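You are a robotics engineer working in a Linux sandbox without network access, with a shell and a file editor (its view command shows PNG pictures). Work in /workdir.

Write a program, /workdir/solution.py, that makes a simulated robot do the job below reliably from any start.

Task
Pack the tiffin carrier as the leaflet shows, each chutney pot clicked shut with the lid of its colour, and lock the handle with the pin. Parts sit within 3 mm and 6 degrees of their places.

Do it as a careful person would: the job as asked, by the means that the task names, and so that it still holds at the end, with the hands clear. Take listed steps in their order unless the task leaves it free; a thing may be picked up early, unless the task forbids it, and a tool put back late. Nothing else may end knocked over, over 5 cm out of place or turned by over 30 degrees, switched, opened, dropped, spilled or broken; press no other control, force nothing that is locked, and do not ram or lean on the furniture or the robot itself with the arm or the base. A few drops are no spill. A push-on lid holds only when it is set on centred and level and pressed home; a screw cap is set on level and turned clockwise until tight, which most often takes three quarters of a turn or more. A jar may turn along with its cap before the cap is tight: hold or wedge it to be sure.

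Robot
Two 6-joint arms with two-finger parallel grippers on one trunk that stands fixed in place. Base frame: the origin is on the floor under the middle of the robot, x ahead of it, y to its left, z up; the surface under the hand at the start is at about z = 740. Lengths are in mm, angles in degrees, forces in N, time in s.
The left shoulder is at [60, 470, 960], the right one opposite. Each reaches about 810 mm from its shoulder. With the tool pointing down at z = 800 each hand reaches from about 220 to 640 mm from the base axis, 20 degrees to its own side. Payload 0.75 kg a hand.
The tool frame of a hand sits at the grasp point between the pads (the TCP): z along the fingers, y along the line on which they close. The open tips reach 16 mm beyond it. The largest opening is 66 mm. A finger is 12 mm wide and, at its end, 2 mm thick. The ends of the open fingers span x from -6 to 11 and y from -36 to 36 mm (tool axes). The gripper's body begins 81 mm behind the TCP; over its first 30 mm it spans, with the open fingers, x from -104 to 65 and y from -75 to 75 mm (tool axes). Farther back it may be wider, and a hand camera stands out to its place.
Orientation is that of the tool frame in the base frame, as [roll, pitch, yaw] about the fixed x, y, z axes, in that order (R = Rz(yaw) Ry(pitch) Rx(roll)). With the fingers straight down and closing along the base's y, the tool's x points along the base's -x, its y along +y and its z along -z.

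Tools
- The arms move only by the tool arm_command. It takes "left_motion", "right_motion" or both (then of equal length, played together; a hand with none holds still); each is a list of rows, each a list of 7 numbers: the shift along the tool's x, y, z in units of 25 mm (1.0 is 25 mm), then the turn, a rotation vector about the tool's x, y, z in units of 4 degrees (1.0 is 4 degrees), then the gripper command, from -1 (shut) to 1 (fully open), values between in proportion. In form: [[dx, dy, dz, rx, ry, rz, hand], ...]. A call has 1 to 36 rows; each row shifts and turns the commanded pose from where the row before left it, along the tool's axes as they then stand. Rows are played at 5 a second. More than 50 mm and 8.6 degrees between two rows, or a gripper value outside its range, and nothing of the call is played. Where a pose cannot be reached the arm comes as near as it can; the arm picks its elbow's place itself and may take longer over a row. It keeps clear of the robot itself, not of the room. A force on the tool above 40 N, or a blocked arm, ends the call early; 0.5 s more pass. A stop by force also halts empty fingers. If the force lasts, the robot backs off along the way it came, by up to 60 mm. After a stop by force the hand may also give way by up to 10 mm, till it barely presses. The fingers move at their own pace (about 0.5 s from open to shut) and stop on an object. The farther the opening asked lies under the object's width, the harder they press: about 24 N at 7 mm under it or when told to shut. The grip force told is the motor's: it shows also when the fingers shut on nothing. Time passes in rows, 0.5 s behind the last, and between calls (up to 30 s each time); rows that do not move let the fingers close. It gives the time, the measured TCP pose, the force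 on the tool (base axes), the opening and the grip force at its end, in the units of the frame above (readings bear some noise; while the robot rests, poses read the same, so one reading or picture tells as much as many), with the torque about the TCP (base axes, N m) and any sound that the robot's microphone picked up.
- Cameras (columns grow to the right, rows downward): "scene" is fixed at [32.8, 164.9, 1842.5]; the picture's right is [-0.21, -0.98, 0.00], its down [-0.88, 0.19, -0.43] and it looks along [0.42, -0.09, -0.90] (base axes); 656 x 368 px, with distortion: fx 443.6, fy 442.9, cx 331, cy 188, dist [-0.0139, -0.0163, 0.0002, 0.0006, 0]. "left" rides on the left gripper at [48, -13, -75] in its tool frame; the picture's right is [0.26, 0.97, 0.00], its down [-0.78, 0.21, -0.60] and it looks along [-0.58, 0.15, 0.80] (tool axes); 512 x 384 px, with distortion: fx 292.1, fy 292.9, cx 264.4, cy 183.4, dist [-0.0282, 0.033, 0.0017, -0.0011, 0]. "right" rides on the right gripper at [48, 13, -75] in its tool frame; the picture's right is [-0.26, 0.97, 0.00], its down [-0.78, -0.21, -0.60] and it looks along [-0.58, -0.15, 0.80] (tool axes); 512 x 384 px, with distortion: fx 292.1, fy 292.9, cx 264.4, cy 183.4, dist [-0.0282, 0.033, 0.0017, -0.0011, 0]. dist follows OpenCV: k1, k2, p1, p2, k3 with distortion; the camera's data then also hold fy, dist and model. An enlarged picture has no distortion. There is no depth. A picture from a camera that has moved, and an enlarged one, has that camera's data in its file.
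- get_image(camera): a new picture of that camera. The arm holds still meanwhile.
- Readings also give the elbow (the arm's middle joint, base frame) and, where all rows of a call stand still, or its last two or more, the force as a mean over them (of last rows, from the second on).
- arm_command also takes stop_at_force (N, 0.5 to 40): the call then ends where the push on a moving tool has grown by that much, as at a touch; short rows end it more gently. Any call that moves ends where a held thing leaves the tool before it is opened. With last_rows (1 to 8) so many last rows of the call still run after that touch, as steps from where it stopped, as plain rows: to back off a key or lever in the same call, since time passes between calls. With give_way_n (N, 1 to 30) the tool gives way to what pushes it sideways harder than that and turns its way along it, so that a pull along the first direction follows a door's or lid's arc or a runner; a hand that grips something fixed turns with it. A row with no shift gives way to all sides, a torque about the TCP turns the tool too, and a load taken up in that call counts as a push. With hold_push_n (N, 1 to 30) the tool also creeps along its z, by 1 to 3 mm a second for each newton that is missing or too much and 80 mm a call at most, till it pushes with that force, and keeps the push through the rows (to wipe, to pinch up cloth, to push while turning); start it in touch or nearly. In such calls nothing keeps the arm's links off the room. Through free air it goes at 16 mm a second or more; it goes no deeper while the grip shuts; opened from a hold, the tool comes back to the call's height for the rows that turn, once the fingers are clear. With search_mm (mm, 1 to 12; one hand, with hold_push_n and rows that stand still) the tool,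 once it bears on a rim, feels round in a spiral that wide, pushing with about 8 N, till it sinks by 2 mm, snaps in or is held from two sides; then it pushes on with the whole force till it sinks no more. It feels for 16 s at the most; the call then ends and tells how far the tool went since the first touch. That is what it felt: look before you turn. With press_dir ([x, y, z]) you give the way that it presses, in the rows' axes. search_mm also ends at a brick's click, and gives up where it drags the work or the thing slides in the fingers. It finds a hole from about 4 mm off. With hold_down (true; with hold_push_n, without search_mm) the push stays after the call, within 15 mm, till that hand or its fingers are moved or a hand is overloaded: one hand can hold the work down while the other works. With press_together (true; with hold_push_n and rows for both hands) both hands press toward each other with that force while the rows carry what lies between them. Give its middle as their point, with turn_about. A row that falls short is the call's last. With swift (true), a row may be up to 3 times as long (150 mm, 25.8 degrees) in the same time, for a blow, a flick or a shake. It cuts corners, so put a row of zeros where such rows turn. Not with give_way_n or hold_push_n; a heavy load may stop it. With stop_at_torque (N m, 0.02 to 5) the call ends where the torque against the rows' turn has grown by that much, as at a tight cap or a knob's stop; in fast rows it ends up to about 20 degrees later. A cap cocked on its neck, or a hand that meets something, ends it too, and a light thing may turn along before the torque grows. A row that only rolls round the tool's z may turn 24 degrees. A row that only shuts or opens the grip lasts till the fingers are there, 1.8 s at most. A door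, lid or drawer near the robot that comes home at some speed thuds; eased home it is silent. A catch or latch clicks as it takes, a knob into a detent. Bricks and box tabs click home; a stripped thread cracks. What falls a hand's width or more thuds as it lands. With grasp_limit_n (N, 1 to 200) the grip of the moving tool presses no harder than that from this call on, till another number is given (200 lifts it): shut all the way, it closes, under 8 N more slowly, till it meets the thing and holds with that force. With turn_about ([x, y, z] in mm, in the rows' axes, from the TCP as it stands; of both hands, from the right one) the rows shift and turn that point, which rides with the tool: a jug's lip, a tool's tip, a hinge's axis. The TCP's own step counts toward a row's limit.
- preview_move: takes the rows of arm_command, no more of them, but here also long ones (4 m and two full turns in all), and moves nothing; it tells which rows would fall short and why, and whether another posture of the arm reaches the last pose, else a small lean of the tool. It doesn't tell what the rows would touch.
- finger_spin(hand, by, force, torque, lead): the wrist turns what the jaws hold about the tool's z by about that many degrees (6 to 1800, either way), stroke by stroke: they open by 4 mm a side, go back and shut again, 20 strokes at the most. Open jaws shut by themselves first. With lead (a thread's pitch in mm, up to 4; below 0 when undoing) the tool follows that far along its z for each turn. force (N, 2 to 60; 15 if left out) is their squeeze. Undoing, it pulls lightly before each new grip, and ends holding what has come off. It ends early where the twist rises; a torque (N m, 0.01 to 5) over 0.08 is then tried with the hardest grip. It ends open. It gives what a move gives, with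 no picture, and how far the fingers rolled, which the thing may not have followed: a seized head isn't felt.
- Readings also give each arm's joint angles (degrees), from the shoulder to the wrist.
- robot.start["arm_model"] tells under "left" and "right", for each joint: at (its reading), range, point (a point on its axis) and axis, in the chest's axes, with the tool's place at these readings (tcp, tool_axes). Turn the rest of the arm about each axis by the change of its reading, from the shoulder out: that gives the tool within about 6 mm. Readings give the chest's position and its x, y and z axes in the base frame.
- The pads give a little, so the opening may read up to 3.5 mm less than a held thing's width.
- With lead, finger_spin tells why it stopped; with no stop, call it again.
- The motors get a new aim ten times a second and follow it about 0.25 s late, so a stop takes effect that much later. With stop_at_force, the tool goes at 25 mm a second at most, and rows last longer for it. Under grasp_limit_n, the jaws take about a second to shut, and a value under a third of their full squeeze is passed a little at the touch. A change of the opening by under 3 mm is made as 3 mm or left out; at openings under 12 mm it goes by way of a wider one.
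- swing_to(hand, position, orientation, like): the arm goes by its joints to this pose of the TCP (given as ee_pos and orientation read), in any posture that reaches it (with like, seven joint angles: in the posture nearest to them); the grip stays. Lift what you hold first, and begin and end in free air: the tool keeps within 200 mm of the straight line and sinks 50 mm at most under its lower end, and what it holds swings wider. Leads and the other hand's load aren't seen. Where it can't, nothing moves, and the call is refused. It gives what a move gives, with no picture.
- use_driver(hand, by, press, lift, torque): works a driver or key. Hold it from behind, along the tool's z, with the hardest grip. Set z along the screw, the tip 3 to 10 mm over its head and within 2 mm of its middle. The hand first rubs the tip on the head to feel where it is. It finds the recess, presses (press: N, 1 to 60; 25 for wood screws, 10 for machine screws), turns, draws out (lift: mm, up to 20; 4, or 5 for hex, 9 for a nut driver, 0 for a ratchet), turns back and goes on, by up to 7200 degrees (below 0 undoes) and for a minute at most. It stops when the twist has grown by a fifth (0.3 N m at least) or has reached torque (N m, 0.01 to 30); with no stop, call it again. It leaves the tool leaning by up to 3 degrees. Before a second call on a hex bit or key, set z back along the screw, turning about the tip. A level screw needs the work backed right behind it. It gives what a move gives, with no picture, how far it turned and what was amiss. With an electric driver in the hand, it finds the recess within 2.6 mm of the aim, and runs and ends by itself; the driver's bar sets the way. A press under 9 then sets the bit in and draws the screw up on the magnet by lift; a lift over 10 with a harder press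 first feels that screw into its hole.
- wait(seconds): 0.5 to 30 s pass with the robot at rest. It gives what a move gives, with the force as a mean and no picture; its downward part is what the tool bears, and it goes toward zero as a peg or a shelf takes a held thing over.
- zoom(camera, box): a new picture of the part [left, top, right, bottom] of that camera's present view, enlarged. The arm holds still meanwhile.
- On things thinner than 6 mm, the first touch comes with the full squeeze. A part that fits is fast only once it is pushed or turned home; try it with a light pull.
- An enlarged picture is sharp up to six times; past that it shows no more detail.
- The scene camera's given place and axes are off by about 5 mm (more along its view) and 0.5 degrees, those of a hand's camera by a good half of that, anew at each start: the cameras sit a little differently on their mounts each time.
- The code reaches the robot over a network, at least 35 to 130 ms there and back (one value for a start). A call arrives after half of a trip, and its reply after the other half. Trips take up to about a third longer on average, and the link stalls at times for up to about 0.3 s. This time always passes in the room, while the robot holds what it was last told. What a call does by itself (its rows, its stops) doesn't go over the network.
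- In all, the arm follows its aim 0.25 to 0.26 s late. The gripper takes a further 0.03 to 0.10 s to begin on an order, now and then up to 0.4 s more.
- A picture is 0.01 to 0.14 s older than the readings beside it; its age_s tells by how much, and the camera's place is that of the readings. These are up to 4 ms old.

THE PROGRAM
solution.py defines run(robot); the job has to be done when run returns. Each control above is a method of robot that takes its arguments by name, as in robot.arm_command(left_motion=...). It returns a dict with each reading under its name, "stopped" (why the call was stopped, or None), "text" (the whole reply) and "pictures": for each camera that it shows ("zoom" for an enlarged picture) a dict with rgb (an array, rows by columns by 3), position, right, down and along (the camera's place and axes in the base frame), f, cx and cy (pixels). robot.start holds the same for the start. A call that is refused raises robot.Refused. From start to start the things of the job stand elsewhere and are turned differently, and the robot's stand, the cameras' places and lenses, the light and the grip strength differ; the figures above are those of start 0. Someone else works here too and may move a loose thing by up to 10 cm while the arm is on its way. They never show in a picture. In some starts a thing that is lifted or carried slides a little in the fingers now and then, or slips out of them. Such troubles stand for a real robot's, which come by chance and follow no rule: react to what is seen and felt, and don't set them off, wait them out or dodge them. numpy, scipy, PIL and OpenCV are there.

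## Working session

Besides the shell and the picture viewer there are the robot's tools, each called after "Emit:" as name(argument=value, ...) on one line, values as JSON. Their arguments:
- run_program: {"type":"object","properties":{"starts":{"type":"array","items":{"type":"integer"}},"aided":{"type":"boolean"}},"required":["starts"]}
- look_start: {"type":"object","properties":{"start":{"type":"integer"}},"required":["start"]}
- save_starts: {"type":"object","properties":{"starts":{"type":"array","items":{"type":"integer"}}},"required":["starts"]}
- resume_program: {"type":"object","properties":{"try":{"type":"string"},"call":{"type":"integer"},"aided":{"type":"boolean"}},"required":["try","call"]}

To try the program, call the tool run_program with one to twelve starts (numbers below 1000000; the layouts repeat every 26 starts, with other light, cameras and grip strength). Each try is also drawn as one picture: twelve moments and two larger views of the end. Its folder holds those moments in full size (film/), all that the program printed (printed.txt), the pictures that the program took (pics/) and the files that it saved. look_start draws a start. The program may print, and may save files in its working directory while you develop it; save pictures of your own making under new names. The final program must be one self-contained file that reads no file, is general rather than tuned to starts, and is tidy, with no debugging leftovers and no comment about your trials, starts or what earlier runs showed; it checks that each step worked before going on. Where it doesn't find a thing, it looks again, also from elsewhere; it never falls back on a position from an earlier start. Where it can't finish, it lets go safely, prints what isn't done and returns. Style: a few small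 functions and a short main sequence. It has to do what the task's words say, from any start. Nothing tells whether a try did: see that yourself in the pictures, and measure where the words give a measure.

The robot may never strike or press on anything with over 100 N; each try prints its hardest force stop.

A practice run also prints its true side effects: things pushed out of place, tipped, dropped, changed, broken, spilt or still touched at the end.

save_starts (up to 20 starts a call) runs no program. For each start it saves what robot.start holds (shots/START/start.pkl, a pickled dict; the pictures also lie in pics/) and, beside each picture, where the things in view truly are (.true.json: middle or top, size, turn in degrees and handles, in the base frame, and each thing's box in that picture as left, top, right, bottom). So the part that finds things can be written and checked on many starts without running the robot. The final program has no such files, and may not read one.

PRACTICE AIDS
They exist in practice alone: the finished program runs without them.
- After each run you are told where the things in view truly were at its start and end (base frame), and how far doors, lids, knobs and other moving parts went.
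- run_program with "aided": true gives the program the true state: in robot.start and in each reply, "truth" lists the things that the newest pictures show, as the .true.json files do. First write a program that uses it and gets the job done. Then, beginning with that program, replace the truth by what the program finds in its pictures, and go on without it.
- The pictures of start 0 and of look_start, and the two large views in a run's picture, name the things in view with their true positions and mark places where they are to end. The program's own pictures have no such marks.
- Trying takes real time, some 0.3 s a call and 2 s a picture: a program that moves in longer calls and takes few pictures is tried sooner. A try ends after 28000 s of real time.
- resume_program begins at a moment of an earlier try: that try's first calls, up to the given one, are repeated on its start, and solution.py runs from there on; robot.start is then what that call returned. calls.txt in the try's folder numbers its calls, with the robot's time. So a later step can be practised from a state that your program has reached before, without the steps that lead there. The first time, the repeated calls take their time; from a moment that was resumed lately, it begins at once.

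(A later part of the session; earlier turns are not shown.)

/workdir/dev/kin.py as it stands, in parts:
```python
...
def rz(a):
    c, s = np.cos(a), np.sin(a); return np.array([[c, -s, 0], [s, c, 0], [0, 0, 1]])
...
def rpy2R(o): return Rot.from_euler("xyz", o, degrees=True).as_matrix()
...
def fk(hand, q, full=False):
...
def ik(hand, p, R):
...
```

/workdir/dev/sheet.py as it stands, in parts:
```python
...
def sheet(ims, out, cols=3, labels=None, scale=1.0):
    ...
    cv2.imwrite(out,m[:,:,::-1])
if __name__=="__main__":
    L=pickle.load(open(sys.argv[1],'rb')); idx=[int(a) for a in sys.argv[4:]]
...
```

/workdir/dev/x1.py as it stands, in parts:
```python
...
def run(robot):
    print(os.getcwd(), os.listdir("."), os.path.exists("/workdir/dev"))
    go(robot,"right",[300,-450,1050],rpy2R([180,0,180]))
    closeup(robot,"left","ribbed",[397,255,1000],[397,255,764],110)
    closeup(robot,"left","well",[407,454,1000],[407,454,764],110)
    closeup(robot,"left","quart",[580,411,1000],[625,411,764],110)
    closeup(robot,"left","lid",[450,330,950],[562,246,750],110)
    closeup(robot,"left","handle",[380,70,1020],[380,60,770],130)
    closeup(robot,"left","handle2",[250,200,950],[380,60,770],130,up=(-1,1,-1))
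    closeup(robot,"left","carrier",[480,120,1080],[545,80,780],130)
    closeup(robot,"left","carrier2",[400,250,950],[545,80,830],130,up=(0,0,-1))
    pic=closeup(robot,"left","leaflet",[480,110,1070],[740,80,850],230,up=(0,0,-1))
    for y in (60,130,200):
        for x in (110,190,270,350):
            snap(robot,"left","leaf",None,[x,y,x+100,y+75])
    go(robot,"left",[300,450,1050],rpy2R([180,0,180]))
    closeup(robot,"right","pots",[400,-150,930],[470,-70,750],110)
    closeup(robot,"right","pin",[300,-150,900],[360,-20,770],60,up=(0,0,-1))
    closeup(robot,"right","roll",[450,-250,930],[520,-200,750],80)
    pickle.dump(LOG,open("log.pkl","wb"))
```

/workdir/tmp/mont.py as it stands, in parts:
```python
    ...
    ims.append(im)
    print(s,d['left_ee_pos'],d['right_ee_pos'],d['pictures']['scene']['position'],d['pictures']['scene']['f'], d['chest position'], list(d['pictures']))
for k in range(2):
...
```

Emit:
run_program(starts=[0,2,7], aided=true)

```text
start 0: the program ran to its end; ended at 274 s after 221 calls; force stops 0; side effects: none; picture: runs/005_start0/film.png
truly, at the start (base frame, mm): tiffin carrier middle [545.0, 80.0, 827.0], turned -90.0 degrees; ribbed tin middle [397.0, 255.0, 764.0], turned 171.0 degrees; three well tin middle [407.0, 454.0, 764.0], turned -120.0 degrees; quartered tin middle [625.0, 411.0, 764.0], turned -175.0 degrees; cheela roll middle [712.0, -301.0, 753.0], turned -41.0 degrees; cheela roll middle [521.0, -383.0, 753.0], turned 14.0 degrees; cheela roll middle [503.0, -182.0, 761.0], turned -91.0 degrees; laddoo middle [385.0, -310.0, 764.0], turned -90.0 degrees; laddoo middle [330.0, -128.0, 756.0], turned -4.0 degrees; laddoo middle [555.0, -310.0, 764.0], turned -90.0 degrees; laddoo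 middle [562.0, -226.0, 764.0], turned -90.0 degrees; green chutney pot middle [493.0, -45.0, 753.0], turned 96.0 degrees; red chutney pot middle [408.0, -68.0, 753.0], turned 149.0 degrees; green chutney pot middle [317.0, -278.0, 753.0], turned 2.0 degrees; tiffin lid middle [562.0, 246.0, 749.0], turned -87.0 degrees; carrying handle middle [410.0, 59.0, 786.0], turned -90.0 degrees
truly, at the end (base frame, mm): tiffin carrier middle [545.0, 80.0, 827.0], turned -90.0 degrees; ribbed tin middle [397.0, 255.0, 764.0], turned 171.0 degrees; three well tin middle [407.0, 454.0, 764.0], turned -120.0 degrees; quartered tin middle [625.0, 411.0, 764.0], turned -175.0 degrees; cheela roll middle [712.0, -301.0, 753.0], turned -41.0 degrees; cheela roll middle [521.0, -383.0, 753.0], turned 14.0 degrees; cheela roll middle [503.0, -182.0, 761.0], turned -91.0 degrees; laddoo middle [385.0, -310.0, 764.0], turned -90.0 degrees; laddoo middle [330.0, -128.0, 756.0], turned -4.0 degrees; laddoo middle [555.0, -310.0, 764.0], turned -90.0 degrees; laddoo middle [562.0, -226.0, 764.0], turned -90.0 degrees; green chutney pot middle [493.0, -45.0, 753.0], turned 96.0 degrees; red chutney pot middle [408.0, -68.0, 753.0], turned 149.0 degrees; green chutney pot middle [317.0, -278.0, 753.0], turned 2.0 degrees; tiffin lid middle [562.0, 246.0, 749.0], turned -87.0 degrees; carrying handle middle [410.0, 59.0, 786.0], turned -90.0 degrees

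start 2: the program ran to its end; ended at 280 s after 221 calls; force stops 0; side effects: none; picture: runs/005_start2/film.png
truly, at the start (base frame, mm): tiffin carrier middle [487.0, 76.0, 827.0], turned -93.0 degrees; ribbed tin middle [360.0, 260.0, 764.0], turned -90.0 degrees; three well tin middle [376.0, 463.0, 764.0], turned -88.0 degrees; quartered tin middle [555.0, 456.0, 764.0], turned -172.0 degrees; cheela roll middle [274.0, -194.0, 753.0], turned -97.0 degrees; cheela roll middle [400.0, -271.0, 761.0], turned -94.0 degrees; cheela roll middle [426.0, -362.0, 758.0], turned -52.0 degrees; laddoo middle [335.0, -310.0, 764.0], turned -90.0 degrees; laddoo middle [684.0, -335.0, 756.0], turned -80.0 degrees; laddoo middle [505.0, -310.0, 764.0], turned -90.0 degrees; laddoo middle [547.0, -123.0, 756.0], turned -140.0 degrees; green chutney pot middle [373.0, -76.0, 753.0], turned 161.0 degrees; red chutney pot middle [550.0, -39.0, 753.0], turned -104.0 degrees; green chutney pot middle [305.0, -64.0, 753.0], turned -65.0 degrees; tiffin lid middle [516.0, 273.0, 749.0], turned -94.0 degrees; carrying handle middle [350.0, 63.0, 786.0], turned -97.0 degrees
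truly, at the end (base frame, mm): tiffin carrier middle [487.0, 76.0, 827.0], turned -93.0 degrees; ribbed tin middle [360.0, 260.0, 764.0], turned -90.0 degrees; three well tin middle [376.0, 463.0, 764.0], turned -88.0 degrees; quartered tin middle [555.0, 456.0, 764.0], turned -172.0 degrees; cheela roll middle [274.0, -194.0, 753.0], turned -97.0 degrees; cheela roll middle [400.0, -271.0, 761.0], turned -94.0 degrees; cheela roll middle [426.0, -362.0, 758.0], turned -52.0 degrees; laddoo middle [335.0, -310.0, 764.0], turned -90.0 degrees; laddoo middle [684.0, -335.0, 756.0], turned -80.0 degrees; laddoo middle [505.0, -310.0, 764.0], turned -90.0 degrees; laddoo middle [547.0, -123.0, 756.0], turned -140.0 degrees; green chutney pot middle [373.0, -76.0, 753.0], turned 161.0 degrees; red chutney pot middle [550.0, -39.0, 753.0], turned -104.0 degrees; green chutney pot middle [305.0, -64.0, 753.0], turned -65.0 degrees; tiffin lid middle [516.0, 273.0, 749.0], turned -94.0 degrees; carrying handle middle [350.0, 63.0, 786.0], turned -97.0 degrees

start 7: the program ran to its end; ended at 274 s after 221 calls; force stops 0; side effects: none; picture: runs/005_start7/film.png
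truly, at the start (base frame, mm): tiffin carrier middle [482.0, 116.0, 827.0], turned -88.0 degrees; ribbed tin middle [348.0, 304.0, 764.0], turned -88.0 degrees; three well tin middle [369.0, 494.0, 764.0], turned 3.0 degrees; quartered tin middle [633.0, 494.0, 764.0], turned -59.0 degrees; cheela roll middle [311.0, -103.0, 753.0], turned 172.0 degrees; cheela roll middle [267.0, -295.0, 753.0], turned -90.0 degrees; cheela roll middle [444.0, -324.0, 753.0], turned 23.0 degrees; laddoo middle [705.0, -185.0, 756.0], turned 163.0 degrees; laddoo middle [600.0, -115.0, 756.0], turned 88.0 degrees; laddoo middle [309.0, -375.0, 756.0], turned -136.0 degrees; laddoo middle [512.0, -176.0, 764.0], turned -90.0 degrees; green chutney pot middle [541.0, -69.0, 753.0], turned 147.0 degrees; red chutney pot middle [296.0, -21.0, 753.0], turned 92.0 degrees; green chutney pot middle [475.0, -65.0, 753.0], turned 49.0 degrees; tiffin lid middle [506.0, 305.0, 749.0], turned -91.0 degrees; carrying handle middle [357.0, 100.0, 786.0], turned -96.0 degrees
truly, at the end (base frame, mm): tiffin carrier middle [483.0, 105.0, 827.0], turned -91.0 degrees; ribbed tin middle [348.0, 304.0, 764.0], turned -88.0 degrees; three well tin middle [369.0, 494.0, 764.0], turned 3.0 degrees; quartered tin middle [633.0, 494.0, 764.0], turned -59.0 degrees; cheela roll middle [311.0, -103.0, 753.0], turned 172.0 degrees; cheela roll middle [267.0, -295.0, 753.0], turned -90.0 degrees; cheela roll middle [444.0, -324.0, 753.0], turned 23.0 degrees; laddoo middle [705.0, -185.0, 756.0], turned 163.0 degrees; laddoo middle [600.0, -115.0, 756.0], turned 88.0 degrees; laddoo middle [309.0, -375.0, 756.0], turned -136.0 degrees; laddoo middle [512.0, -176.0, 764.0], turned -90.0 degrees; green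 chutney pot middle [541.0, -69.0, 753.0], turned 147.0 degrees; red chutney pot middle [296.0, -21.0, 753.0], turned 92.0 degrees; green chutney pot middle [475.0, -65.0, 753.0], turned 49.0 degrees; tiffin lid middle [506.0, 305.0, 749.0], turned -91.0 degrees; carrying handle middle [357.0, 100.0, 786.0], turned -96.0 degrees
```

```bash
cd /workdir; ls -l --time-style=full-iso runs/*/printed.txt runs/*/solution.py; for d in $(ls -d runs/* | tail -3); do cat $d/printed.txt | cut -c1-300; done
```

```text
-rw-r--r-- 1 agent agent  6569 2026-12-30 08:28:29.487626388 +0000 runs/001_start0/printed.txt
-rw-r--r-- 1 agent agent   849 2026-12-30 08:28:26.184355341 +0000 runs/001_start0/solution.py
-rw-r--r-- 1 agent agent 11474 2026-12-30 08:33:09.723638208 +0000 runs/003_start0/printed.txt
-rw-r--r-- 1 agent agent  1776 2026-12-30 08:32:51.527417200 +0000 runs/003_start0/solution.py
-rw-r--r-- 1 agent agent  1140 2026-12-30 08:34:50.135642444 +0000 runs/004_start0/printed.txt
-rw-r--r-- 1 agent agent  5179 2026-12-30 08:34:19.898919708 +0000 runs/004_start0/solution.py
-rw-r--r-- 1 agent agent     0 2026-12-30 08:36:39.665023336 +0000 runs/005_start0/printed.txt
-rw-r--r-- 1 agent agent  6542 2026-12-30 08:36:39.367027973 +0000 runs/005_start0/solution.py
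-rw-r--r-- 1 agent agent     0 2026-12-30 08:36:40.190135312 +0000 runs/005_start2/printed.txt
-rw-r--r-- 1 agent agent  6542 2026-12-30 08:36:39.916772536 +0000 runs/005_start2/solution.py
-rw-r--r-- 1 agent agent     0 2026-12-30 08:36:38.646685518 +0000 runs/005_start7/printed.txt
-rw-r--r-- 1 agent agent  6542 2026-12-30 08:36:38.364216976 +0000 runs/005_start7/solution.py
```

```bash
cd /workdir && cat > dev/ed.py <<'EOF'
import numpy as np, cv2
from scipy.spatial.transform import Rotation as Rot
from scipy.optimize import least_squares
class View:
    def __init__(s,pic):
        s.rgb=pic["rgb"]; s.f=pic["f"]; s.c=np.array([pic["cx"],pic["cy"]])
        s.t0=np.array(pic["position"],float); M=np.column_stack([pic["right"],pic["down"],pic["along"]])
        u,_,v=np.linalg.svd(M); s.R0=u@v; s.t=s.t0.copy(); s.R=s.R0.copy()
        s.H,s.W=s.rgb.shape[:2]
    def proj(s,P,R=None,t=None):
        R=s.R if R is None else R; t=s.t if t is None else t
        X=(np.asarray(P)-t)@R
        return s.c+s.f*X[...,:2]/np.maximum(X[...,2:],1)
    def ray(s,uv):
        uv=np.asarray(uv,float); d=np.concatenate([(uv-s.c)/s.f,np.ones(uv.shape[:-1]+(1,))],-1)
        return d@s.R.T
    def onz(s,uv,z):
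        d=s.ray(uv); return s.t+d*((z-s.t[2])/d[...,2:])
def circle(c,r,z,n=120):
    a=np.arange(n)*2*np.pi/n; d=np.column_stack([np.cos(a),np.sin(a),0*a])
    return np.array([c[0],c[1],z])+r*d, d
def samp(img,uv):
    uv=np.asarray(uv,np.float32); sh=uv.shape[:-1]
    uv=uv.reshape(-1,sh[-1],2)
    return cv2.remap(img,uv[...,0],uv[...,1],cv2.INTER_LINEAR,borderMode=cv2.BORDER_REPLICATE).reshape(sh+img.shape[2:])
def normals(v,P,N,T):
    a=v.proj(P); t=v.proj(P+T*0.1)-a; t/=np.linalg.norm(t,axis=1,keepdims=True)+1e-9
    n=np.column_stack([t[:,1],-t[:,0]]); sg=np.sign(np.sum((v.proj(P+N*0.1)-a)*n,1)); return a,n*sg[:,None]
def find_edges(img,a,n,rng,minstep=8):
    s=np.arange(-rng-1,rng+1.01,0.5); pr=samp(img,a[:,None]+n[:,None]*s[None,:,None])
    g=pr[:,:-2]-pr[:,2:]; s=s[1:-1]
    k=np.argmax(g[:,1:-1],1)+1; i=np.arange(len(a)); g0,g1,g2=g[i,k-1],g[i,k],g[i,k+1]
    d=s[k]+0.5*0.5*(g0-g2)/np.minimum(g0-2*g1+g2,-1e-6)
    ok=(g1>minstep)&(g1>=g0)&(g1>=g2)
    return d,ok,g1
EOF
cat > dev/cal1.py <<'EOF'
import sys,pickle; sys.path.insert(0,'/workdir/dev')
from kin import *; from ed import *; from sheet import sheet
def fit(run):
    L=pickle.load(open(run+'/log.pkl','rb'))
    T={}
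    for e in L:
        for t in e['truth']: T[t['name']]=np.array(t['centre'])
    objs=[(T[n][:2].copy(),61.5,788.) for n in ("ribbed tin","three well tin","quartered tin")]
    objs.append((T['tiffin lid'][:2].copy(),62.,746.))
    out=[];ims=[]
    for e in L:
        v=View(e['pic']); B=cv2.GaussianBlur(v.rgb[...,2].astype(np.float32),(0,0),0.7)
        dark=cv2.dilate((cv2.GaussianBlur(v.rgb.max(2),(0,0),1.5)<np.percentile(v.rgb.max(2),60)*0.5).astype(np.uint8),np.ones((7,7))).astype(np.float32)
        C=[circle(*o) for o in objs]; P=np.vstack([c[0] for c in C]); N=np.vstack([c[1] for c in C]); Tn=np.cross([0,0,1],N); oid=np.repeat(np.arange(len(objs)),120)
        Bs=cv2.GaussianBlur(B,(0,0),1.5); gx=cv2.Sobel(Bs,cv2.CV_32F,1,0)/8; gy=cv2.Sobel(Bs,cv2.CV_32F,0,1)/8
        gx*=1-dark; gy*=1-dark
        best=(-1,)
        g=np.radians(np.arange(-8,8.1,0.5))
        for wz in np.radians([-6,-4,-2,0,2,4,6]):
            Rz=v.R0@rz(wz); v.R=Rz; a,n=normals(v,P[::3],N[::3],Tn[::3]); x=np.column_stack([(a-v.c)/v.f,np.ones(len(a))])
            W=np.array([[i,j,0] for i in g for j in g]); X=np.einsum('kji,nj->kni',Rot.from_rotvec(W).as_matrix(),x); uv=v.c+v.f*X[...,:2]/X[...,2:]
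            ins=(uv[...,0]>0)&(uv[...,0]<v.W)&(uv[...,1]>0)&(uv[...,1]<v.H)
            sc=(np.clip(-(samp(gx,uv)*n[:,0]+samp(gy,uv)*n[:,1]),0,6)*ins).sum(1); k=np.argmax(sc)
            if sc[k]>best[0]: best=(sc[k],Rz@Rot.from_rotvec(W[k]).as_matrix())
        v.R=best[1]
        for rng in (8,6,4,3,2,2):
            a,n=normals(v,P,N,Tn); d,ok,_=find_edges(B,a,n,rng,5)
            ok&=(a[:,0]>4)&(a[:,0]<v.W-4)&(a[:,1]>4)&(a[:,1]<v.H-4)&(samp(dark,a[None])[0]<0.1)
            q=a+n*d[:,None]; R1,t1=v.R,v.t
            def res(x): return np.r_[np.sum((v.proj(P[ok],R1@Rot.from_rotvec(x[:3]/300).as_matrix(),t1+x[3:])-q[ok])*n[ok],1),(t1+x[3:]-v.t0)/60]
            r=least_squares(res,np.zeros(6),loss='cauchy',f_scale=rng/6)
            v.R=R1@Rot.from_rotvec(r.x[:3]/300).as_matrix(); v.t=t1+r.x[3:]
        inl=np.abs(r.fun[:-3])<0.7
        im=v.rgb.copy()
        for p_,i_ in zip(q[ok],inl): cv2.circle(im,tuple(np.round(p_).astype(int)),1,(0,255,0) if i_ else (255,0,0),-1)
        ims.append(im)
        out.append(dict(tag=e['tag'],R=v.R,t=v.t,R0=v.R0,t0=v.t0,q=q[ok][inl],n=n[ok][inl],N=N[ok][inl],oid=oid[ok][inl],r=e['r'],cmd=e['cmd'],f=v.f,c=v.c,rms=np.std(r.fun[:-3][inl])))
    pickle.dump((objs,out),open(run+'/fit1.pkl','wb'))
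    sheet(ims[:12],'tmp/a.png',4,scale=0.75)
    return out
if __name__=="__main__":
    out=fit(sys.argv[1])
    for o in out[:26]:
        p=np.array(o['r']['left_ee_pos']); Rt=rpy2R(o['r']['left_orientation']); dR=o['R']@o['R0'].T
        dp=o['t']+dR@(p-o['t0'])-p
        print(o['tag'],len(o['q']),round(o['rms'],2),np.round(np.degrees(ik('left',p,Rt))).astype(int),'rot',np.round(np.degrees(Rot.from_matrix(dR).as_rotvec()),1),'tcp',np.round(dp,1),'dq',np.round(np.degrees(ik('left',p+dp,dR@Rt)-ik('left',p,Rt)),1))
EOF
time python3 dev/cal1.py runs/005_start0
```

```text
v0 260 0.23 [  9  25  77 -14 110  53] rot [4.3 3.1 0.3] tcp [3.4 1.7 8.3] dq [-1.4  1.9 -4.4  2.8  4.3 -3.8]
v1 325 0.22 [-57   5 100  29 106  -3] rot [ 2.7 -3.   1.3] tcp [ 5.5 -1.3  9.2] dq [-0.6  1.3 -2.   2.8  2.6 -1.8]
v2 216 0.3 [ 21   8 102 -32  95   7] rot [ 2.   3.2 -0.5] tcp [-5.1  1.4 -0.2] dq [-0.9  0.4 -0.9  2.5  1.8 -2.6]
v3 210 0.26 [ -35   39   55   -7   90 -113] rot [2.4 0.4 1. ] tcp [ 2.9  3.5 11.6] dq [-0.1  1.6 -5.1  1.6  5.1 -1.7]
v4 287 0.23 [ 31 -11 132 -25  51 132] rot [ 0.4  2.8 -0.2] tcp [-3.  -4.7  1.5] dq [-1.8 -0.1 -1.   3.4  2.1 -4.4]
v5 212 0.26 [10 21 84 -9 79 98] rot [2.6 2.2 1.3] tcp [-3.1  1.6  3.8] dq [-1.   0.3 -1.4  2.9  2.4 -3.3]
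v6 278 0.24 [-49 -15 118  23  80 -15] rot [ 2.8 -1.6  1.9] tcp [5.5 1.4 6.8] dq [-0.8  1.6 -1.9  2.6  2.7 -2.4]
v7 251 0.31 [-12  12  95   8  69  86] rot [3.2 1.4 1.1] tcp [3.7 1.6 6.6] dq [-1.1  1.7 -3.6  2.9  4.3 -2.4]
v8 255 0.22 [-52   0 118  37  78   1] rot [ 2.  -2.4  1.2] tcp [ 4.7  0.5 10.6] dq [-0.6  0.6 -1.5  2.3  2.7 -1.8]
v9 242 0.22 [-21  40  49  11 109  41] rot [4.  0.7 2. ] tcp [ 5.  -0.2  8.6] dq [-0.8  4.5 -8.9  3.2  6.9 -1.2]
b0+1 237 0.2 [-22  40  49  11 109  41] rot [4.  0.6 2. ] tcp [ 5.1 -0.2  8.5] dq [-0.8  4.5 -8.9  3.2  6.9 -1.2]
b0-1 238 0.21 [-21  40  49  11 109  41] rot [4.  0.7 2. ] tcp [ 5.  -0.   8.4] dq [-0.7  4.4 -8.6  3.2  6.7 -1.2]
b3+1 240 0.21 [-21  41  48  11 109  41] rot [4.1 0.7 2. ] tcp [ 4.8 -0.6  8.6] dq [-0.8  4.6 -9.   3.2  7.  -1.2]
b3-1 241 0.2 [-21  41  48  11 110  41] rot [4.  0.7 2. ] tcp [ 5.1 -0.3  8.4] dq [-0.7  4.7 -9.2  3.2  7.1 -1.1]
b4+1 244 0.22 [-21  41  48  11 110  41] rot [4.  0.7 2. ] tcp [ 5.1 -0.3  8.4] dq [-0.7  4.7 -9.3  3.2  7.1 -1.1]
b4-1 242 0.2 [-21  41  48  11 109  41] rot [4.  0.7 2. ] tcp [ 4.7 -0.3  8.5] dq [-0.8  4.6 -9.   3.2  7.  -1.2]
b5+1 240 0.21 [-21  41  48  11 109  42] rot [4.  0.7 2. ] tcp [ 4.8 -0.5  8.7] dq [-0.8  4.6 -9.2  3.2  7.1 -1.1]
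b5-1 246 0.23 [-21  41  48  11 109  41] rot [4.  0.7 2. ] tcp [ 5.1 -0.2  8.4] dq [-0.8  4.7 -9.2  3.2  7.1 -1.1]
v10 203 0.27 [-32  15  96  22  81  64] rot [ 3.7 -1.4  1.4] tcp [ 3.1  0.7 11.4] dq [-1.2  0.8 -2.3  3.1  3.6 -2.6]
v11 259 0.24 [ 24  20  68 -12  97 106] rot [2.2 2.7 1.9] tcp [-5.7 -2.6  2.7] dq [-1.2 -0.4 -0.1  2.8  1.5 -3.4]
v12 252 0.27 [  3  13  94 -43  67 -70] rot [ 2.   2.9 -0.7] tcp [-5.1 -2.7 -0.7] dq [-1.1  0.4 -1.7  3.3  2.4 -3.7]
v13 200 0.24 [ 14   2 106   0  66  94] rot [2.6 2.2 1.4] tcp [-2.5 -1.9  7. ] dq [-2.   0.1 -1.5  3.5  3.1 -4.3]
v14 262 0.21 [ 11 -26 130  -5  60  82] rot [1.7 2.3 1.1] tcp [-2.   1.4  1.2] dq [-1.6  0.8 -1.3  3.1  2.2 -3.7]
v15 239 0.26 [ 15  10  97  -5  74 101] rot [2.3 2.4 1.3] tcp [-2.7 -0.4  3.9] dq [-1.3  0.3 -1.3  2.8  2.5 -3.6]
v16 309 0.25 [-20  -7 100  10  92  26] rot [ 3.1 -0.4  1.8] tcp [-1.   5.1  2.8] dq [-1.   0.2 -0.3  2.8  1.4 -2.7]
v17 184 0.28 [ -33   22   81    6   76 -112] rot [ 3.5 -0.2  0.8] tcp [ 0.9 -0.7  3.9] dq [-1.3  1.4 -2.8  3.   3.5 -2.3]
real	0m13.975s
user	0m14.457s
sys	0m0.408s
```

View /workdir/tmp/a.png

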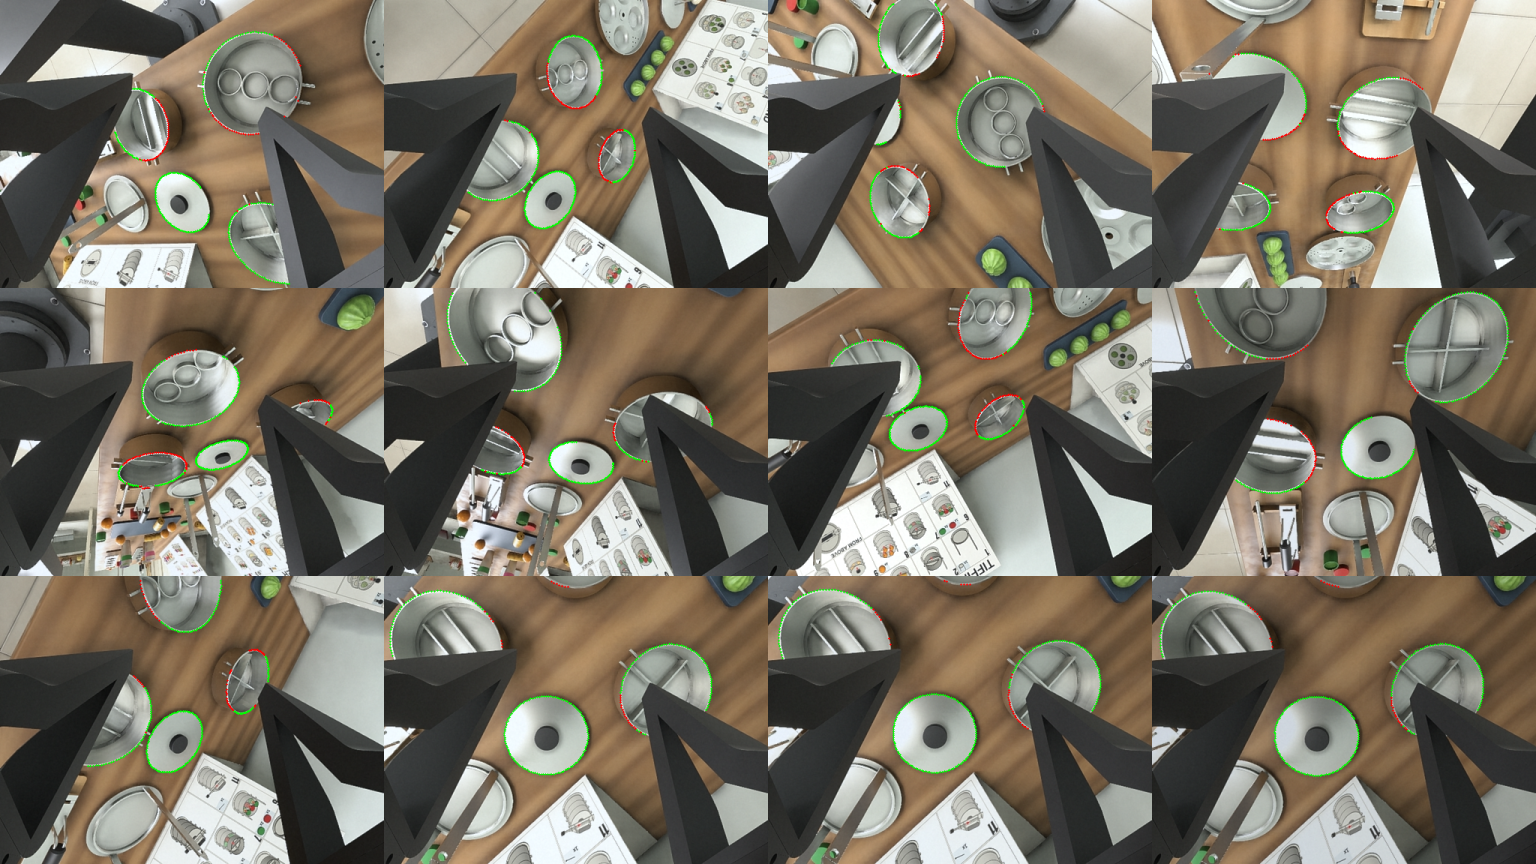

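```bash
cd /workdir && cat > dev/cal2.py <<'EOF'
import sys,pickle; sys.path.insert(0,'/workdir/dev')
from kin import *; from ed import *; from sheet import sheet
np.set_printoptions(linewidth=200,suppress=True,precision=2)
run=sys.argv[1]
import os
if not os.path.exists(run+'/fit1.pkl'):
    import cal1; cal1.fit(run)
L=pickle.load(open(run+'/log.pkl','rb')); objs,out=pickle.load(open(run+'/fit1.pkl','rb'))
idx=[i for i,o in enumerate(out) if o['tag'][0]=='v' and len(o['q'])>150]
V=[View(L[i]['pic']) for i in idx]
for v,i in zip(V,idx):
    v.R,v.t=out[i]['R'],out[i]['t']; v.B=cv2.GaussianBlur(v.rgb[...,2].astype(np.float32),(0,0),0.7)
    v.dark=cv2.dilate((cv2.GaussianBlur(v.rgb.max(2),(0,0),1.5)<np.percentile(v.rgb.max(2),60)*0.5).astype(np.uint8),np.ones((7,7))).astype(np.float32)
    v.r=L[i]['r']; v.f0=v.f; v.c0=v.c.copy()
c0=np.array([o[0] for o in objs]); oid=np.repeat(np.arange(4),120); N=np.tile(circle((0,0),1,0)[1],(4,1)); Tn=np.cross([0,0,1],N)
# g: centres(8), r_tin, r_lid, z_lid, df, dcx, dcy, k1
g=np.r_[c0.ravel(),61.5,62,746,0,0,0,0]
def pts(g):
    c=g[:8].reshape(4,2); r=np.array([g[8]]*3+[g[9]]); z=np.array([788]*3+[g[10]])
    return np.column_stack([c[oid]+r[oid,None]*N[:,:2],z[oid]])
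def pj(v,P,R,t,g):
    X=(P-t)@R; x=X[:,:2]/np.maximum(X[:,2:],1); x=x*(1+g[14]/100*np.minimum(np.sum(x*x,1,keepdims=True),2))
    return v.c0+g[12:14]+(v.f0+g[11])*x
for it,rng in enumerate((3,3,3,2,2,2,2,2)):
    P=pts(g); S=np.zeros((15,15)); b=np.zeros(15); keep=[]; allr=[]
    for v in V:
        _,n=normals(v,P,N,Tn); a=pj(v,P,v.R,v.t,g); d,ok,_=find_edges(v.B,a,n,rng,5)
        ok&=(a[:,0]>4)&(a[:,0]<v.W-4)&(a[:,1]>4)&(a[:,1]<v.H-4)&(samp(v.dark,a[None])[0]<0.1)
        q=a+n*d[:,None]; v.q,v.n,v.ok,v.d=q,n,ok,d
        f=lambda x,gg: np.sum((pj(v,pts(gg)[ok],v.R@Rot.from_rotvec(x[:3]/300).as_matrix(),v.t+x[3:],gg)-q[ok])*n[ok],1)
        r=f(np.zeros(6),g); w=1/(1+(r/(0.8 if it<4 else 0.4))**2); allr.append(r)
        A=np.column_stack([(f(e*1e-3,g)-r)/1e-3 for e in np.eye(6)]); Bg=np.column_stack([(f(np.zeros(6),g+e*1e-3)-r)/1e-3 for e in np.eye(15)])
        Hi=np.linalg.inv(A.T@(A*w[:,None])+1e-6*np.eye(6)); C=A.T@(Bg*w[:,None]); ga=A.T@(w*r)
        S+=Bg.T@(Bg*w[:,None])-C.T@Hi@C; b+=Bg.T@(w*r)-C.T@Hi@ga; keep.append((Hi,C,ga))
    S[:8,:8]+=np.eye(8)*1; b[:8]+=(g[:8]-c0.ravel())*1
    dg=-np.linalg.solve(S+1e-6*np.eye(15),b); g=g+dg
    for v,(Hi,C,ga) in zip(V,keep):
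        x=-Hi@(ga+C@dg); v.R=v.R@Rot.from_rotvec(x[:3]/300).as_matrix(); v.t=v.t+x[3:]; v.Hi=Hi
    r=np.concatenate(allr); print(it,np.median(np.abs(r)),np.mean(np.abs(r)>0.7),g[:8]-c0.ravel(),g[8:])
pickle.dump([dict(R=v.R,t=v.t,R0=v.R0,t0=v.t0,r=v.r,Hi=v.Hi) for v in V],open(run+'/fit2.pkl','wb'))
ims=[]
for v in V[:6]:
    im=v.rgb.copy()
    for p_,d in zip(v.q[v.ok],v.d[v.ok]): cv2.circle(im,tuple(np.round(p_).astype(int)),1,(0,255,0) if abs(d)<0.5 else (255,0,0) if d>0 else (0,0,255),-1)
    ims.append(im)
sheet(ims,'tmp/a.png',3)
EOF
for s in 2 7 0; do python3 dev/cal2.py runs/005_start$s | tail -2; done
```

```text
6 0.14047482405149025 0.02616331163012962 [ 0.03  0.11 -0.12 -0.12  0.13  0.04 -0.04 -0.03] [ 62.55  62.1  748.63   2.73  -0.57  -0.21   0.23]
7 0.1394972844118325 0.026884932488947307 [ 0.03  0.11 -0.12 -0.12  0.13  0.04 -0.04 -0.03] [ 62.55  62.1  748.63   2.74  -0.58  -0.21   0.23]
6 0.133707824440968 0.023350956696878148 [-0.17 -0.1   0.03  0.11 -0.13 -0.15  0.27  0.14] [ 62.56  62.17 748.54   1.65  -0.84  -0.43   0.23]
7 0.1331357180032266 0.02391742195367573 [-0.17 -0.1   0.03  0.11 -0.13 -0.15  0.27  0.14] [ 62.56  62.17 748.55   1.65  -0.84  -0.43   0.23]
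6 0.14418373653131558 0.029601181683899556 [ 0.12 -0.48  0.34  0.39 -0.28  0.08 -0.18  0.01] [ 62.66  62.16 748.34   2.01  -0.85  -0.81   0.09]
7 0.1430565822661191 0.029599432825239278 [ 0.12 -0.48  0.34  0.39 -0.28  0.08 -0.18  0.01] [ 62.66  62.16 748.33   2.    -0.85  -0.8    0.1 ]
```

```bash
cd /workdir && cat > dev/cal3.py <<'EOF'
import sys,pickle; sys.path.insert(0,'/workdir/dev')
from kin import *; from ed import *
np.set_printoptions(linewidth=200,suppress=True,precision=2)
def grav(q):
    p,R,P,A=fk('left',q,True); g=np.array([0,0,-9.81e-3])
    ms=[(0.8,(P[1]+P[2])/2,1),(0.32,P[2]+(P[3]-P[2])*0.35,2),(0.41,P[2]+(P[3]-P[2])*0.8,3),(0.12,P[3]+R[:,2]*40,4),(0.6,P[3]+R@np.array([-10,0,95]),5)]
    return np.array([sum(m*np.cross(c-P[j],g)@A[j] for m,c,k in ms if k>=j) for j in range(6)])
for run in sys.argv[1:]:
    V=pickle.load(open(run+'/fit2.pkl','rb'))
    for v in V:
        p=np.array(v['r']['left_ee_pos']); Rt=rpy2R(v['r']['left_orientation']); v['q']=ik('left',p,Rt); v['g']=grav(v['q'])
        v['L']=np.linalg.cholesky(np.linalg.inv(v['Hi'])).T
    tm=np.mean([fk('left',v['q'])[1].T@(v['t0']-fk('left',v['q'])[0]) for v in V],0); Rm=Rot.from_matrix([fk('left',v['q'])[1].T@v['R0'] for v in V]).mean().as_matrix()
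    print(run,len(V),'mount',tm,np.std([fk('left',v['q'])[1].T@(v['t0']-fk('left',v['q'])[0]) for v in V],0))
    def model(x,v):
        q=v['q']+np.radians(x[:6]+x[12:18]*v['g']+x[24:30]*v['q']+x[30:36]*np.tanh(v['g']/0.05))
        p,R=fk('left',q); Rb=Rot.from_rotvec(np.radians(x[18:21])).as_matrix(); b=np.array([60,470,960.])
        p=b+Rb@(p-b)+x[21:24]; R=Rb@R
        return R@Rm@Rot.from_rotvec(np.radians(x[6:9])).as_matrix(), p+R@(tm+x[9:12])
    def errs(x):
        E=[]
        for v in V:
            R,t=model(x,v); E.append(np.r_[Rot.from_matrix(v['R'].T@R).as_rotvec()*300,t-v['t']])
        return np.array(E)
    for name,free in (('offsets+mount',list(range(12))),('+sag',list(range(12))+[13,14,15,16]),('+base',list(range(12))+[13,14,15,16,18,19,21,22,23]),('+gain',list(range(12))+[13,14,15,16]+list(range(24,30))),('+lash',list(range(12))+[13,14,15,16,33,34,35]),('all',list(range(12))+[13,14,15,16,18,19,21,22,23]+list(range(24,30))+[33,34,35])):
        def res(y):
            x=np.zeros(36); x[free]=y
            return np.r_[np.concatenate([v['L']@e for v,e in zip(V,errs(x))])/10,y*0.02]
        r=least_squares(res,np.zeros(len(free)),loss='soft_l1'); x=np.zeros(36); x[free]=r.x; E=errs(x)
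        print(name,'cost',round(r.cost,1),'rot',np.degrees(np.std(E[:,:3],0)/300),'pos',np.std(E[:,3:],0))
        print('    off',x[:6],'mount',x[6:12],'sag',x[12:18],'\n    base',x[18:24],'gain',x[24:30],'lash',x[30:])
EOF
python3 dev/cal3.py runs/005_start0 runs/005_start2 runs/005_start7
```

```text
runs/005_start0 50 mount [ 48.34 -13.11 -75.48] [0.48 0.45 0.26]
offsets+mount cost 44.9 rot [0.37 0.39 0.24] pos [1.55 1.94 1.  ]
    off [-0.64  0.38 -1.    2.42  2.15 -1.57] mount [ 0.28  0.51 -0.54  0.46 -1.13 -6.06] sag [0. 0. 0. 0. 0. 0.] 
    base [0. 0. 0. 0. 0. 0.] gain [0. 0. 0. 0. 0. 0.] lash [0. 0. 0. 0. 0. 0.]
+sag cost 23.1 rot [0.35 0.34 0.22] pos [1.6  2.36 1.16]
    off [-0.68  1.72 -0.85  2.46  2.36 -1.68] mount [ 0.08  0.5  -0.47  1.67 -1.65 -6.78] sag [ 0.   -0.15 -0.18 -0.41 -0.01  0.  ] 
    base [0. 0. 0. 0. 0. 0.] gain [0. 0. 0. 0. 0. 0.] lash [0. 0. 0. 0. 0. 0.]
+base cost 3.7 rot [0.08 0.11 0.06] pos [0.66 0.53 0.6 ]
    off [-0.67 -0.4  -0.42  2.46  2.13 -1.68] mount [-0.05  0.52 -0.49  3.25 -2.04 -6.33] sag [ 0.   -0.    0.06  0.26  0.16  0.  ] 
    base [ 0.34  0.57  0.    6.16 -2.68  1.89] gain [0. 0. 0. 0. 0. 0.] lash [0. 0. 0. 0. 0. 0.]
+gain cost 15.5 rot [0.31 0.34 0.21] pos [1.55 2.04 1.07]
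    off [-0.84  0.93 -0.78  2.48  2.22 -1.67] mount [ 0.11  0.53 -0.51  2.56 -1.82 -8.48] sag [ 0.    0.06 -0.06 -1.01 -0.28  0.  ] 
    base [0. 0. 0. 0. 0. 0.] gain [-0.45 -1.12 -0.16 -0.36 -0.14 -0.09] lash [0. 0. 0. 0. 0. 0.]
+lash cost 22.4 rot [0.35 0.33 0.21] pos [1.59 2.28 1.13]
    off [-0.68  1.63 -0.98  2.46  2.39 -1.71] mount [ 0.12  0.49 -0.43  1.45 -1.66 -6.55] sag [ 0.   -0.14 -0.15 -0.09 -0.06  0.  ] 
    base [0. 0. 0. 0. 0. 0.] gain [0. 0. 0. 0. 0. 0.] lash [ 0.    0.    0.   -0.06  0.01  0.15]
all cost 3.4 rot [0.08 0.11 0.06] pos [0.64 0.51 0.58]
    off [-0.66 -0.27 -0.74  2.46  2.29 -1.69] mount [-0.01  0.53 -0.47  3.2  -2.04 -6.09] sag [ 0.   -0.03  0.13 -0.28 -0.01  0.  ] 
    base [ 0.34  0.6   0.    6.07 -2.67  2.03] gain [ 0.01  0.19  0.   -0.35 -0.08  0.01] lash [ 0.    0.    0.   -0.02  0.01  0.04]
runs/005_start2 50 mount [ 48.64 -12.67 -75.4 ] [0.42 0.43 0.26]
offsets+mount cost 17.7 rot [0.2  0.19 0.14] pos [0.56 0.67 0.57]
    off [-0.61 -0.12 -0.14  1.8   0.41  0.37] mount [ 0.21  0.45 -0.37  3.    0.3  -3.01] sag [0. 0. 0. 0. 0. 0.] 
    base [0. 0. 0. 0. 0. 0.] gain [0. 0. 0. 0. 0. 0.] lash [0. 0. 0. 0. 0. 0.]
+sag cost 9.5 rot [0.17 0.12 0.08] pos [0.67 0.76 0.54]
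    off [-0.6   0.54 -0.06  1.81  0.44  0.37] mount [ 0.13  0.45 -0.36  3.6   0.15 -4.1 ] sag [ 0.   -0.06 -0.08 -0.57 -0.19  0.  ] 
    base [0. 0. 0. 0. 0. 0.] gain [0. 0. 0. 0. 0. 0.] lash [0. 0. 0. 0. 0. 0.]
+base cost 3.0 rot [0.08 0.1  0.06] pos [0.64 0.56 0.41]
    off [-0.58 -0.1   0.07  1.8   0.34  0.44] mount [ 0.19  0.47 -0.42  3.81  0.24 -4.23] sag [ 0.    0.02  0.03 -0.02 -0.08  0.  ] 
    base [ 0.11 -0.14  0.    2.17 -1.17 -0.14] gain [0. 0. 0. 0. 0. 0.] lash [0. 0. 0. 0. 0. 0.]
+gain cost 5.4 rot [0.15 0.12 0.1 ] pos [0.63 0.58 0.44]
    off [-0.66 -0.01 -0.34  1.8   0.2   0.37] mount [ 0.12  0.46 -0.35  3.91  0.07 -4.62] sag [ 0.    0.08 -0.02 -0.2  -0.14  0.  ] 
    base [0. 0. 0. 0. 0. 0.] gain [-0.26 -0.52  0.07  0.12  0.11 -0.03] lash [0. 0. 0. 0. 0. 0.]
+lash cost 9.4 rot [0.17 0.12 0.07] pos [0.67 0.74 0.54]
    off [-0.6   0.53 -0.06  1.81  0.43  0.38] mount [ 0.13  0.46 -0.36  3.58  0.14 -4.07] sag [ 0.   -0.06 -0.08 -0.67 -0.22  0.  ] 
    base [0. 0. 0. 0. 0. 0.] gain [0. 0. 0. 0. 0. 0.] lash [0.   0.   0.   0.02 0.01 0.03]
all cost 2.8 rot [0.08 0.1  0.06] pos [0.63 0.56 0.39]
    off [-0.58  0.02 -0.27  1.8   0.26  0.45] mount [ 0.19  0.47 -0.41  3.69  0.27 -3.84] sag [ 0.   -0.02  0.09 -0.06 -0.03  0.  ] 
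    base [ 0.11 -0.11  0.    2.02 -1.16  0.34] gain [-0.01  0.24  0.07 -0.01  0.07  0.  ] lash [0.   0.   0.   0.02 0.01 0.05]
runs/005_start7 49 mount [ 48.16 -12.86 -75.65] [0.44 0.59 0.25]
offsets+mount cost 40.5 rot [0.25 0.34 0.2 ] pos [1.38 1.19 0.91]
    off [ 1.24  0.04 -0.63 -2.64  1.54  2.17] mount [ 0.05 -0.19  0.36 -1.15  2.41  1.5 ] sag [0. 0. 0. 0. 0. 0.] 
    base [0. 0. 0. 0. 0. 0.] gain [0. 0. 0. 0. 0. 0.] lash [0. 0. 0. 0. 0. 0.]
+sag cost 19.1 rot [0.25 0.22 0.12] pos [1.29 1.5  0.99]
    off [ 1.19  1.25 -0.   -2.62  1.55  2.09] mount [-0.02 -0.15  0.36 -0.37  2.13 -0.64] sag [ 0.   -0.13 -0.28 -0.98 -0.16  0.  ] 
    base [0. 0. 0. 0. 0. 0.] gain [0. 0. 0. 0. 0. 0.] lash [0. 0. 0. 0. 0. 0.]
+base cost 3.0 rot [0.08 0.08 0.06] pos [0.67 0.36 0.52]
    off [ 0.81  0.24 -0.04 -2.59  1.3   1.52] mount [ 0.02 -0.27  0.56 -0.09  1.09  0.03] sag [ 0.   -0.01  0.    0.08 -0.    0.  ] 
    base [-0.18 -0.14  0.    4.43  2.38  0.93] gain [0. 0. 0. 0. 0. 0.] lash [0. 0. 0. 0. 0. 0.]
+gain cost 10.6 rot [0.22 0.2  0.12] pos [0.99 1.1  0.92]
    off [ 1.08  0.97 -0.79 -2.62  1.22  2.02] mount [-0.13 -0.14  0.41  0.49  1.76 -1.69] sag [ 0.   -0.03 -0.05 -0.03 -0.54  0.  ] 
    base [0. 0. 0. 0. 0. 0.] gain [-0.48 -0.29  0.09  0.41  0.07 -0.07] lash [0. 0. 0. 0. 0. 0.]
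+lash cost 18.8 rot [0.24 0.23 0.12] pos [1.27 1.5  0.98]
    off [ 1.19  1.22  0.   -2.62  1.56  2.08] mount [-0.01 -0.15  0.38 -0.45  2.12 -0.62] sag [ 0.   -0.12 -0.28 -0.75 -0.23  0.  ] 
    base [0. 0. 0. 0. 0. 0.] gain [0. 0. 0. 0. 0. 0.] lash [ 0.    0.    0.   -0.04  0.02  0.01]
all cost 2.7 rot [0.08 0.08 0.06] pos [0.65 0.35 0.47]
    off [ 0.8   0.75 -0.4  -2.59  1.25  1.5 ] mount [ 0.01 -0.26  0.58 -0.08  1.04  0.22] sag [ 0.   -0.12  0.08  0.23  0.04  0.  ] 
    base [-0.19 -0.1   0.    4.16  2.42  1.43] gain [-0.06  0.51  0.03  0.05  0.02  0.  ] lash [ 0.    0.    0.   -0.01 -0.02  0.02]
```

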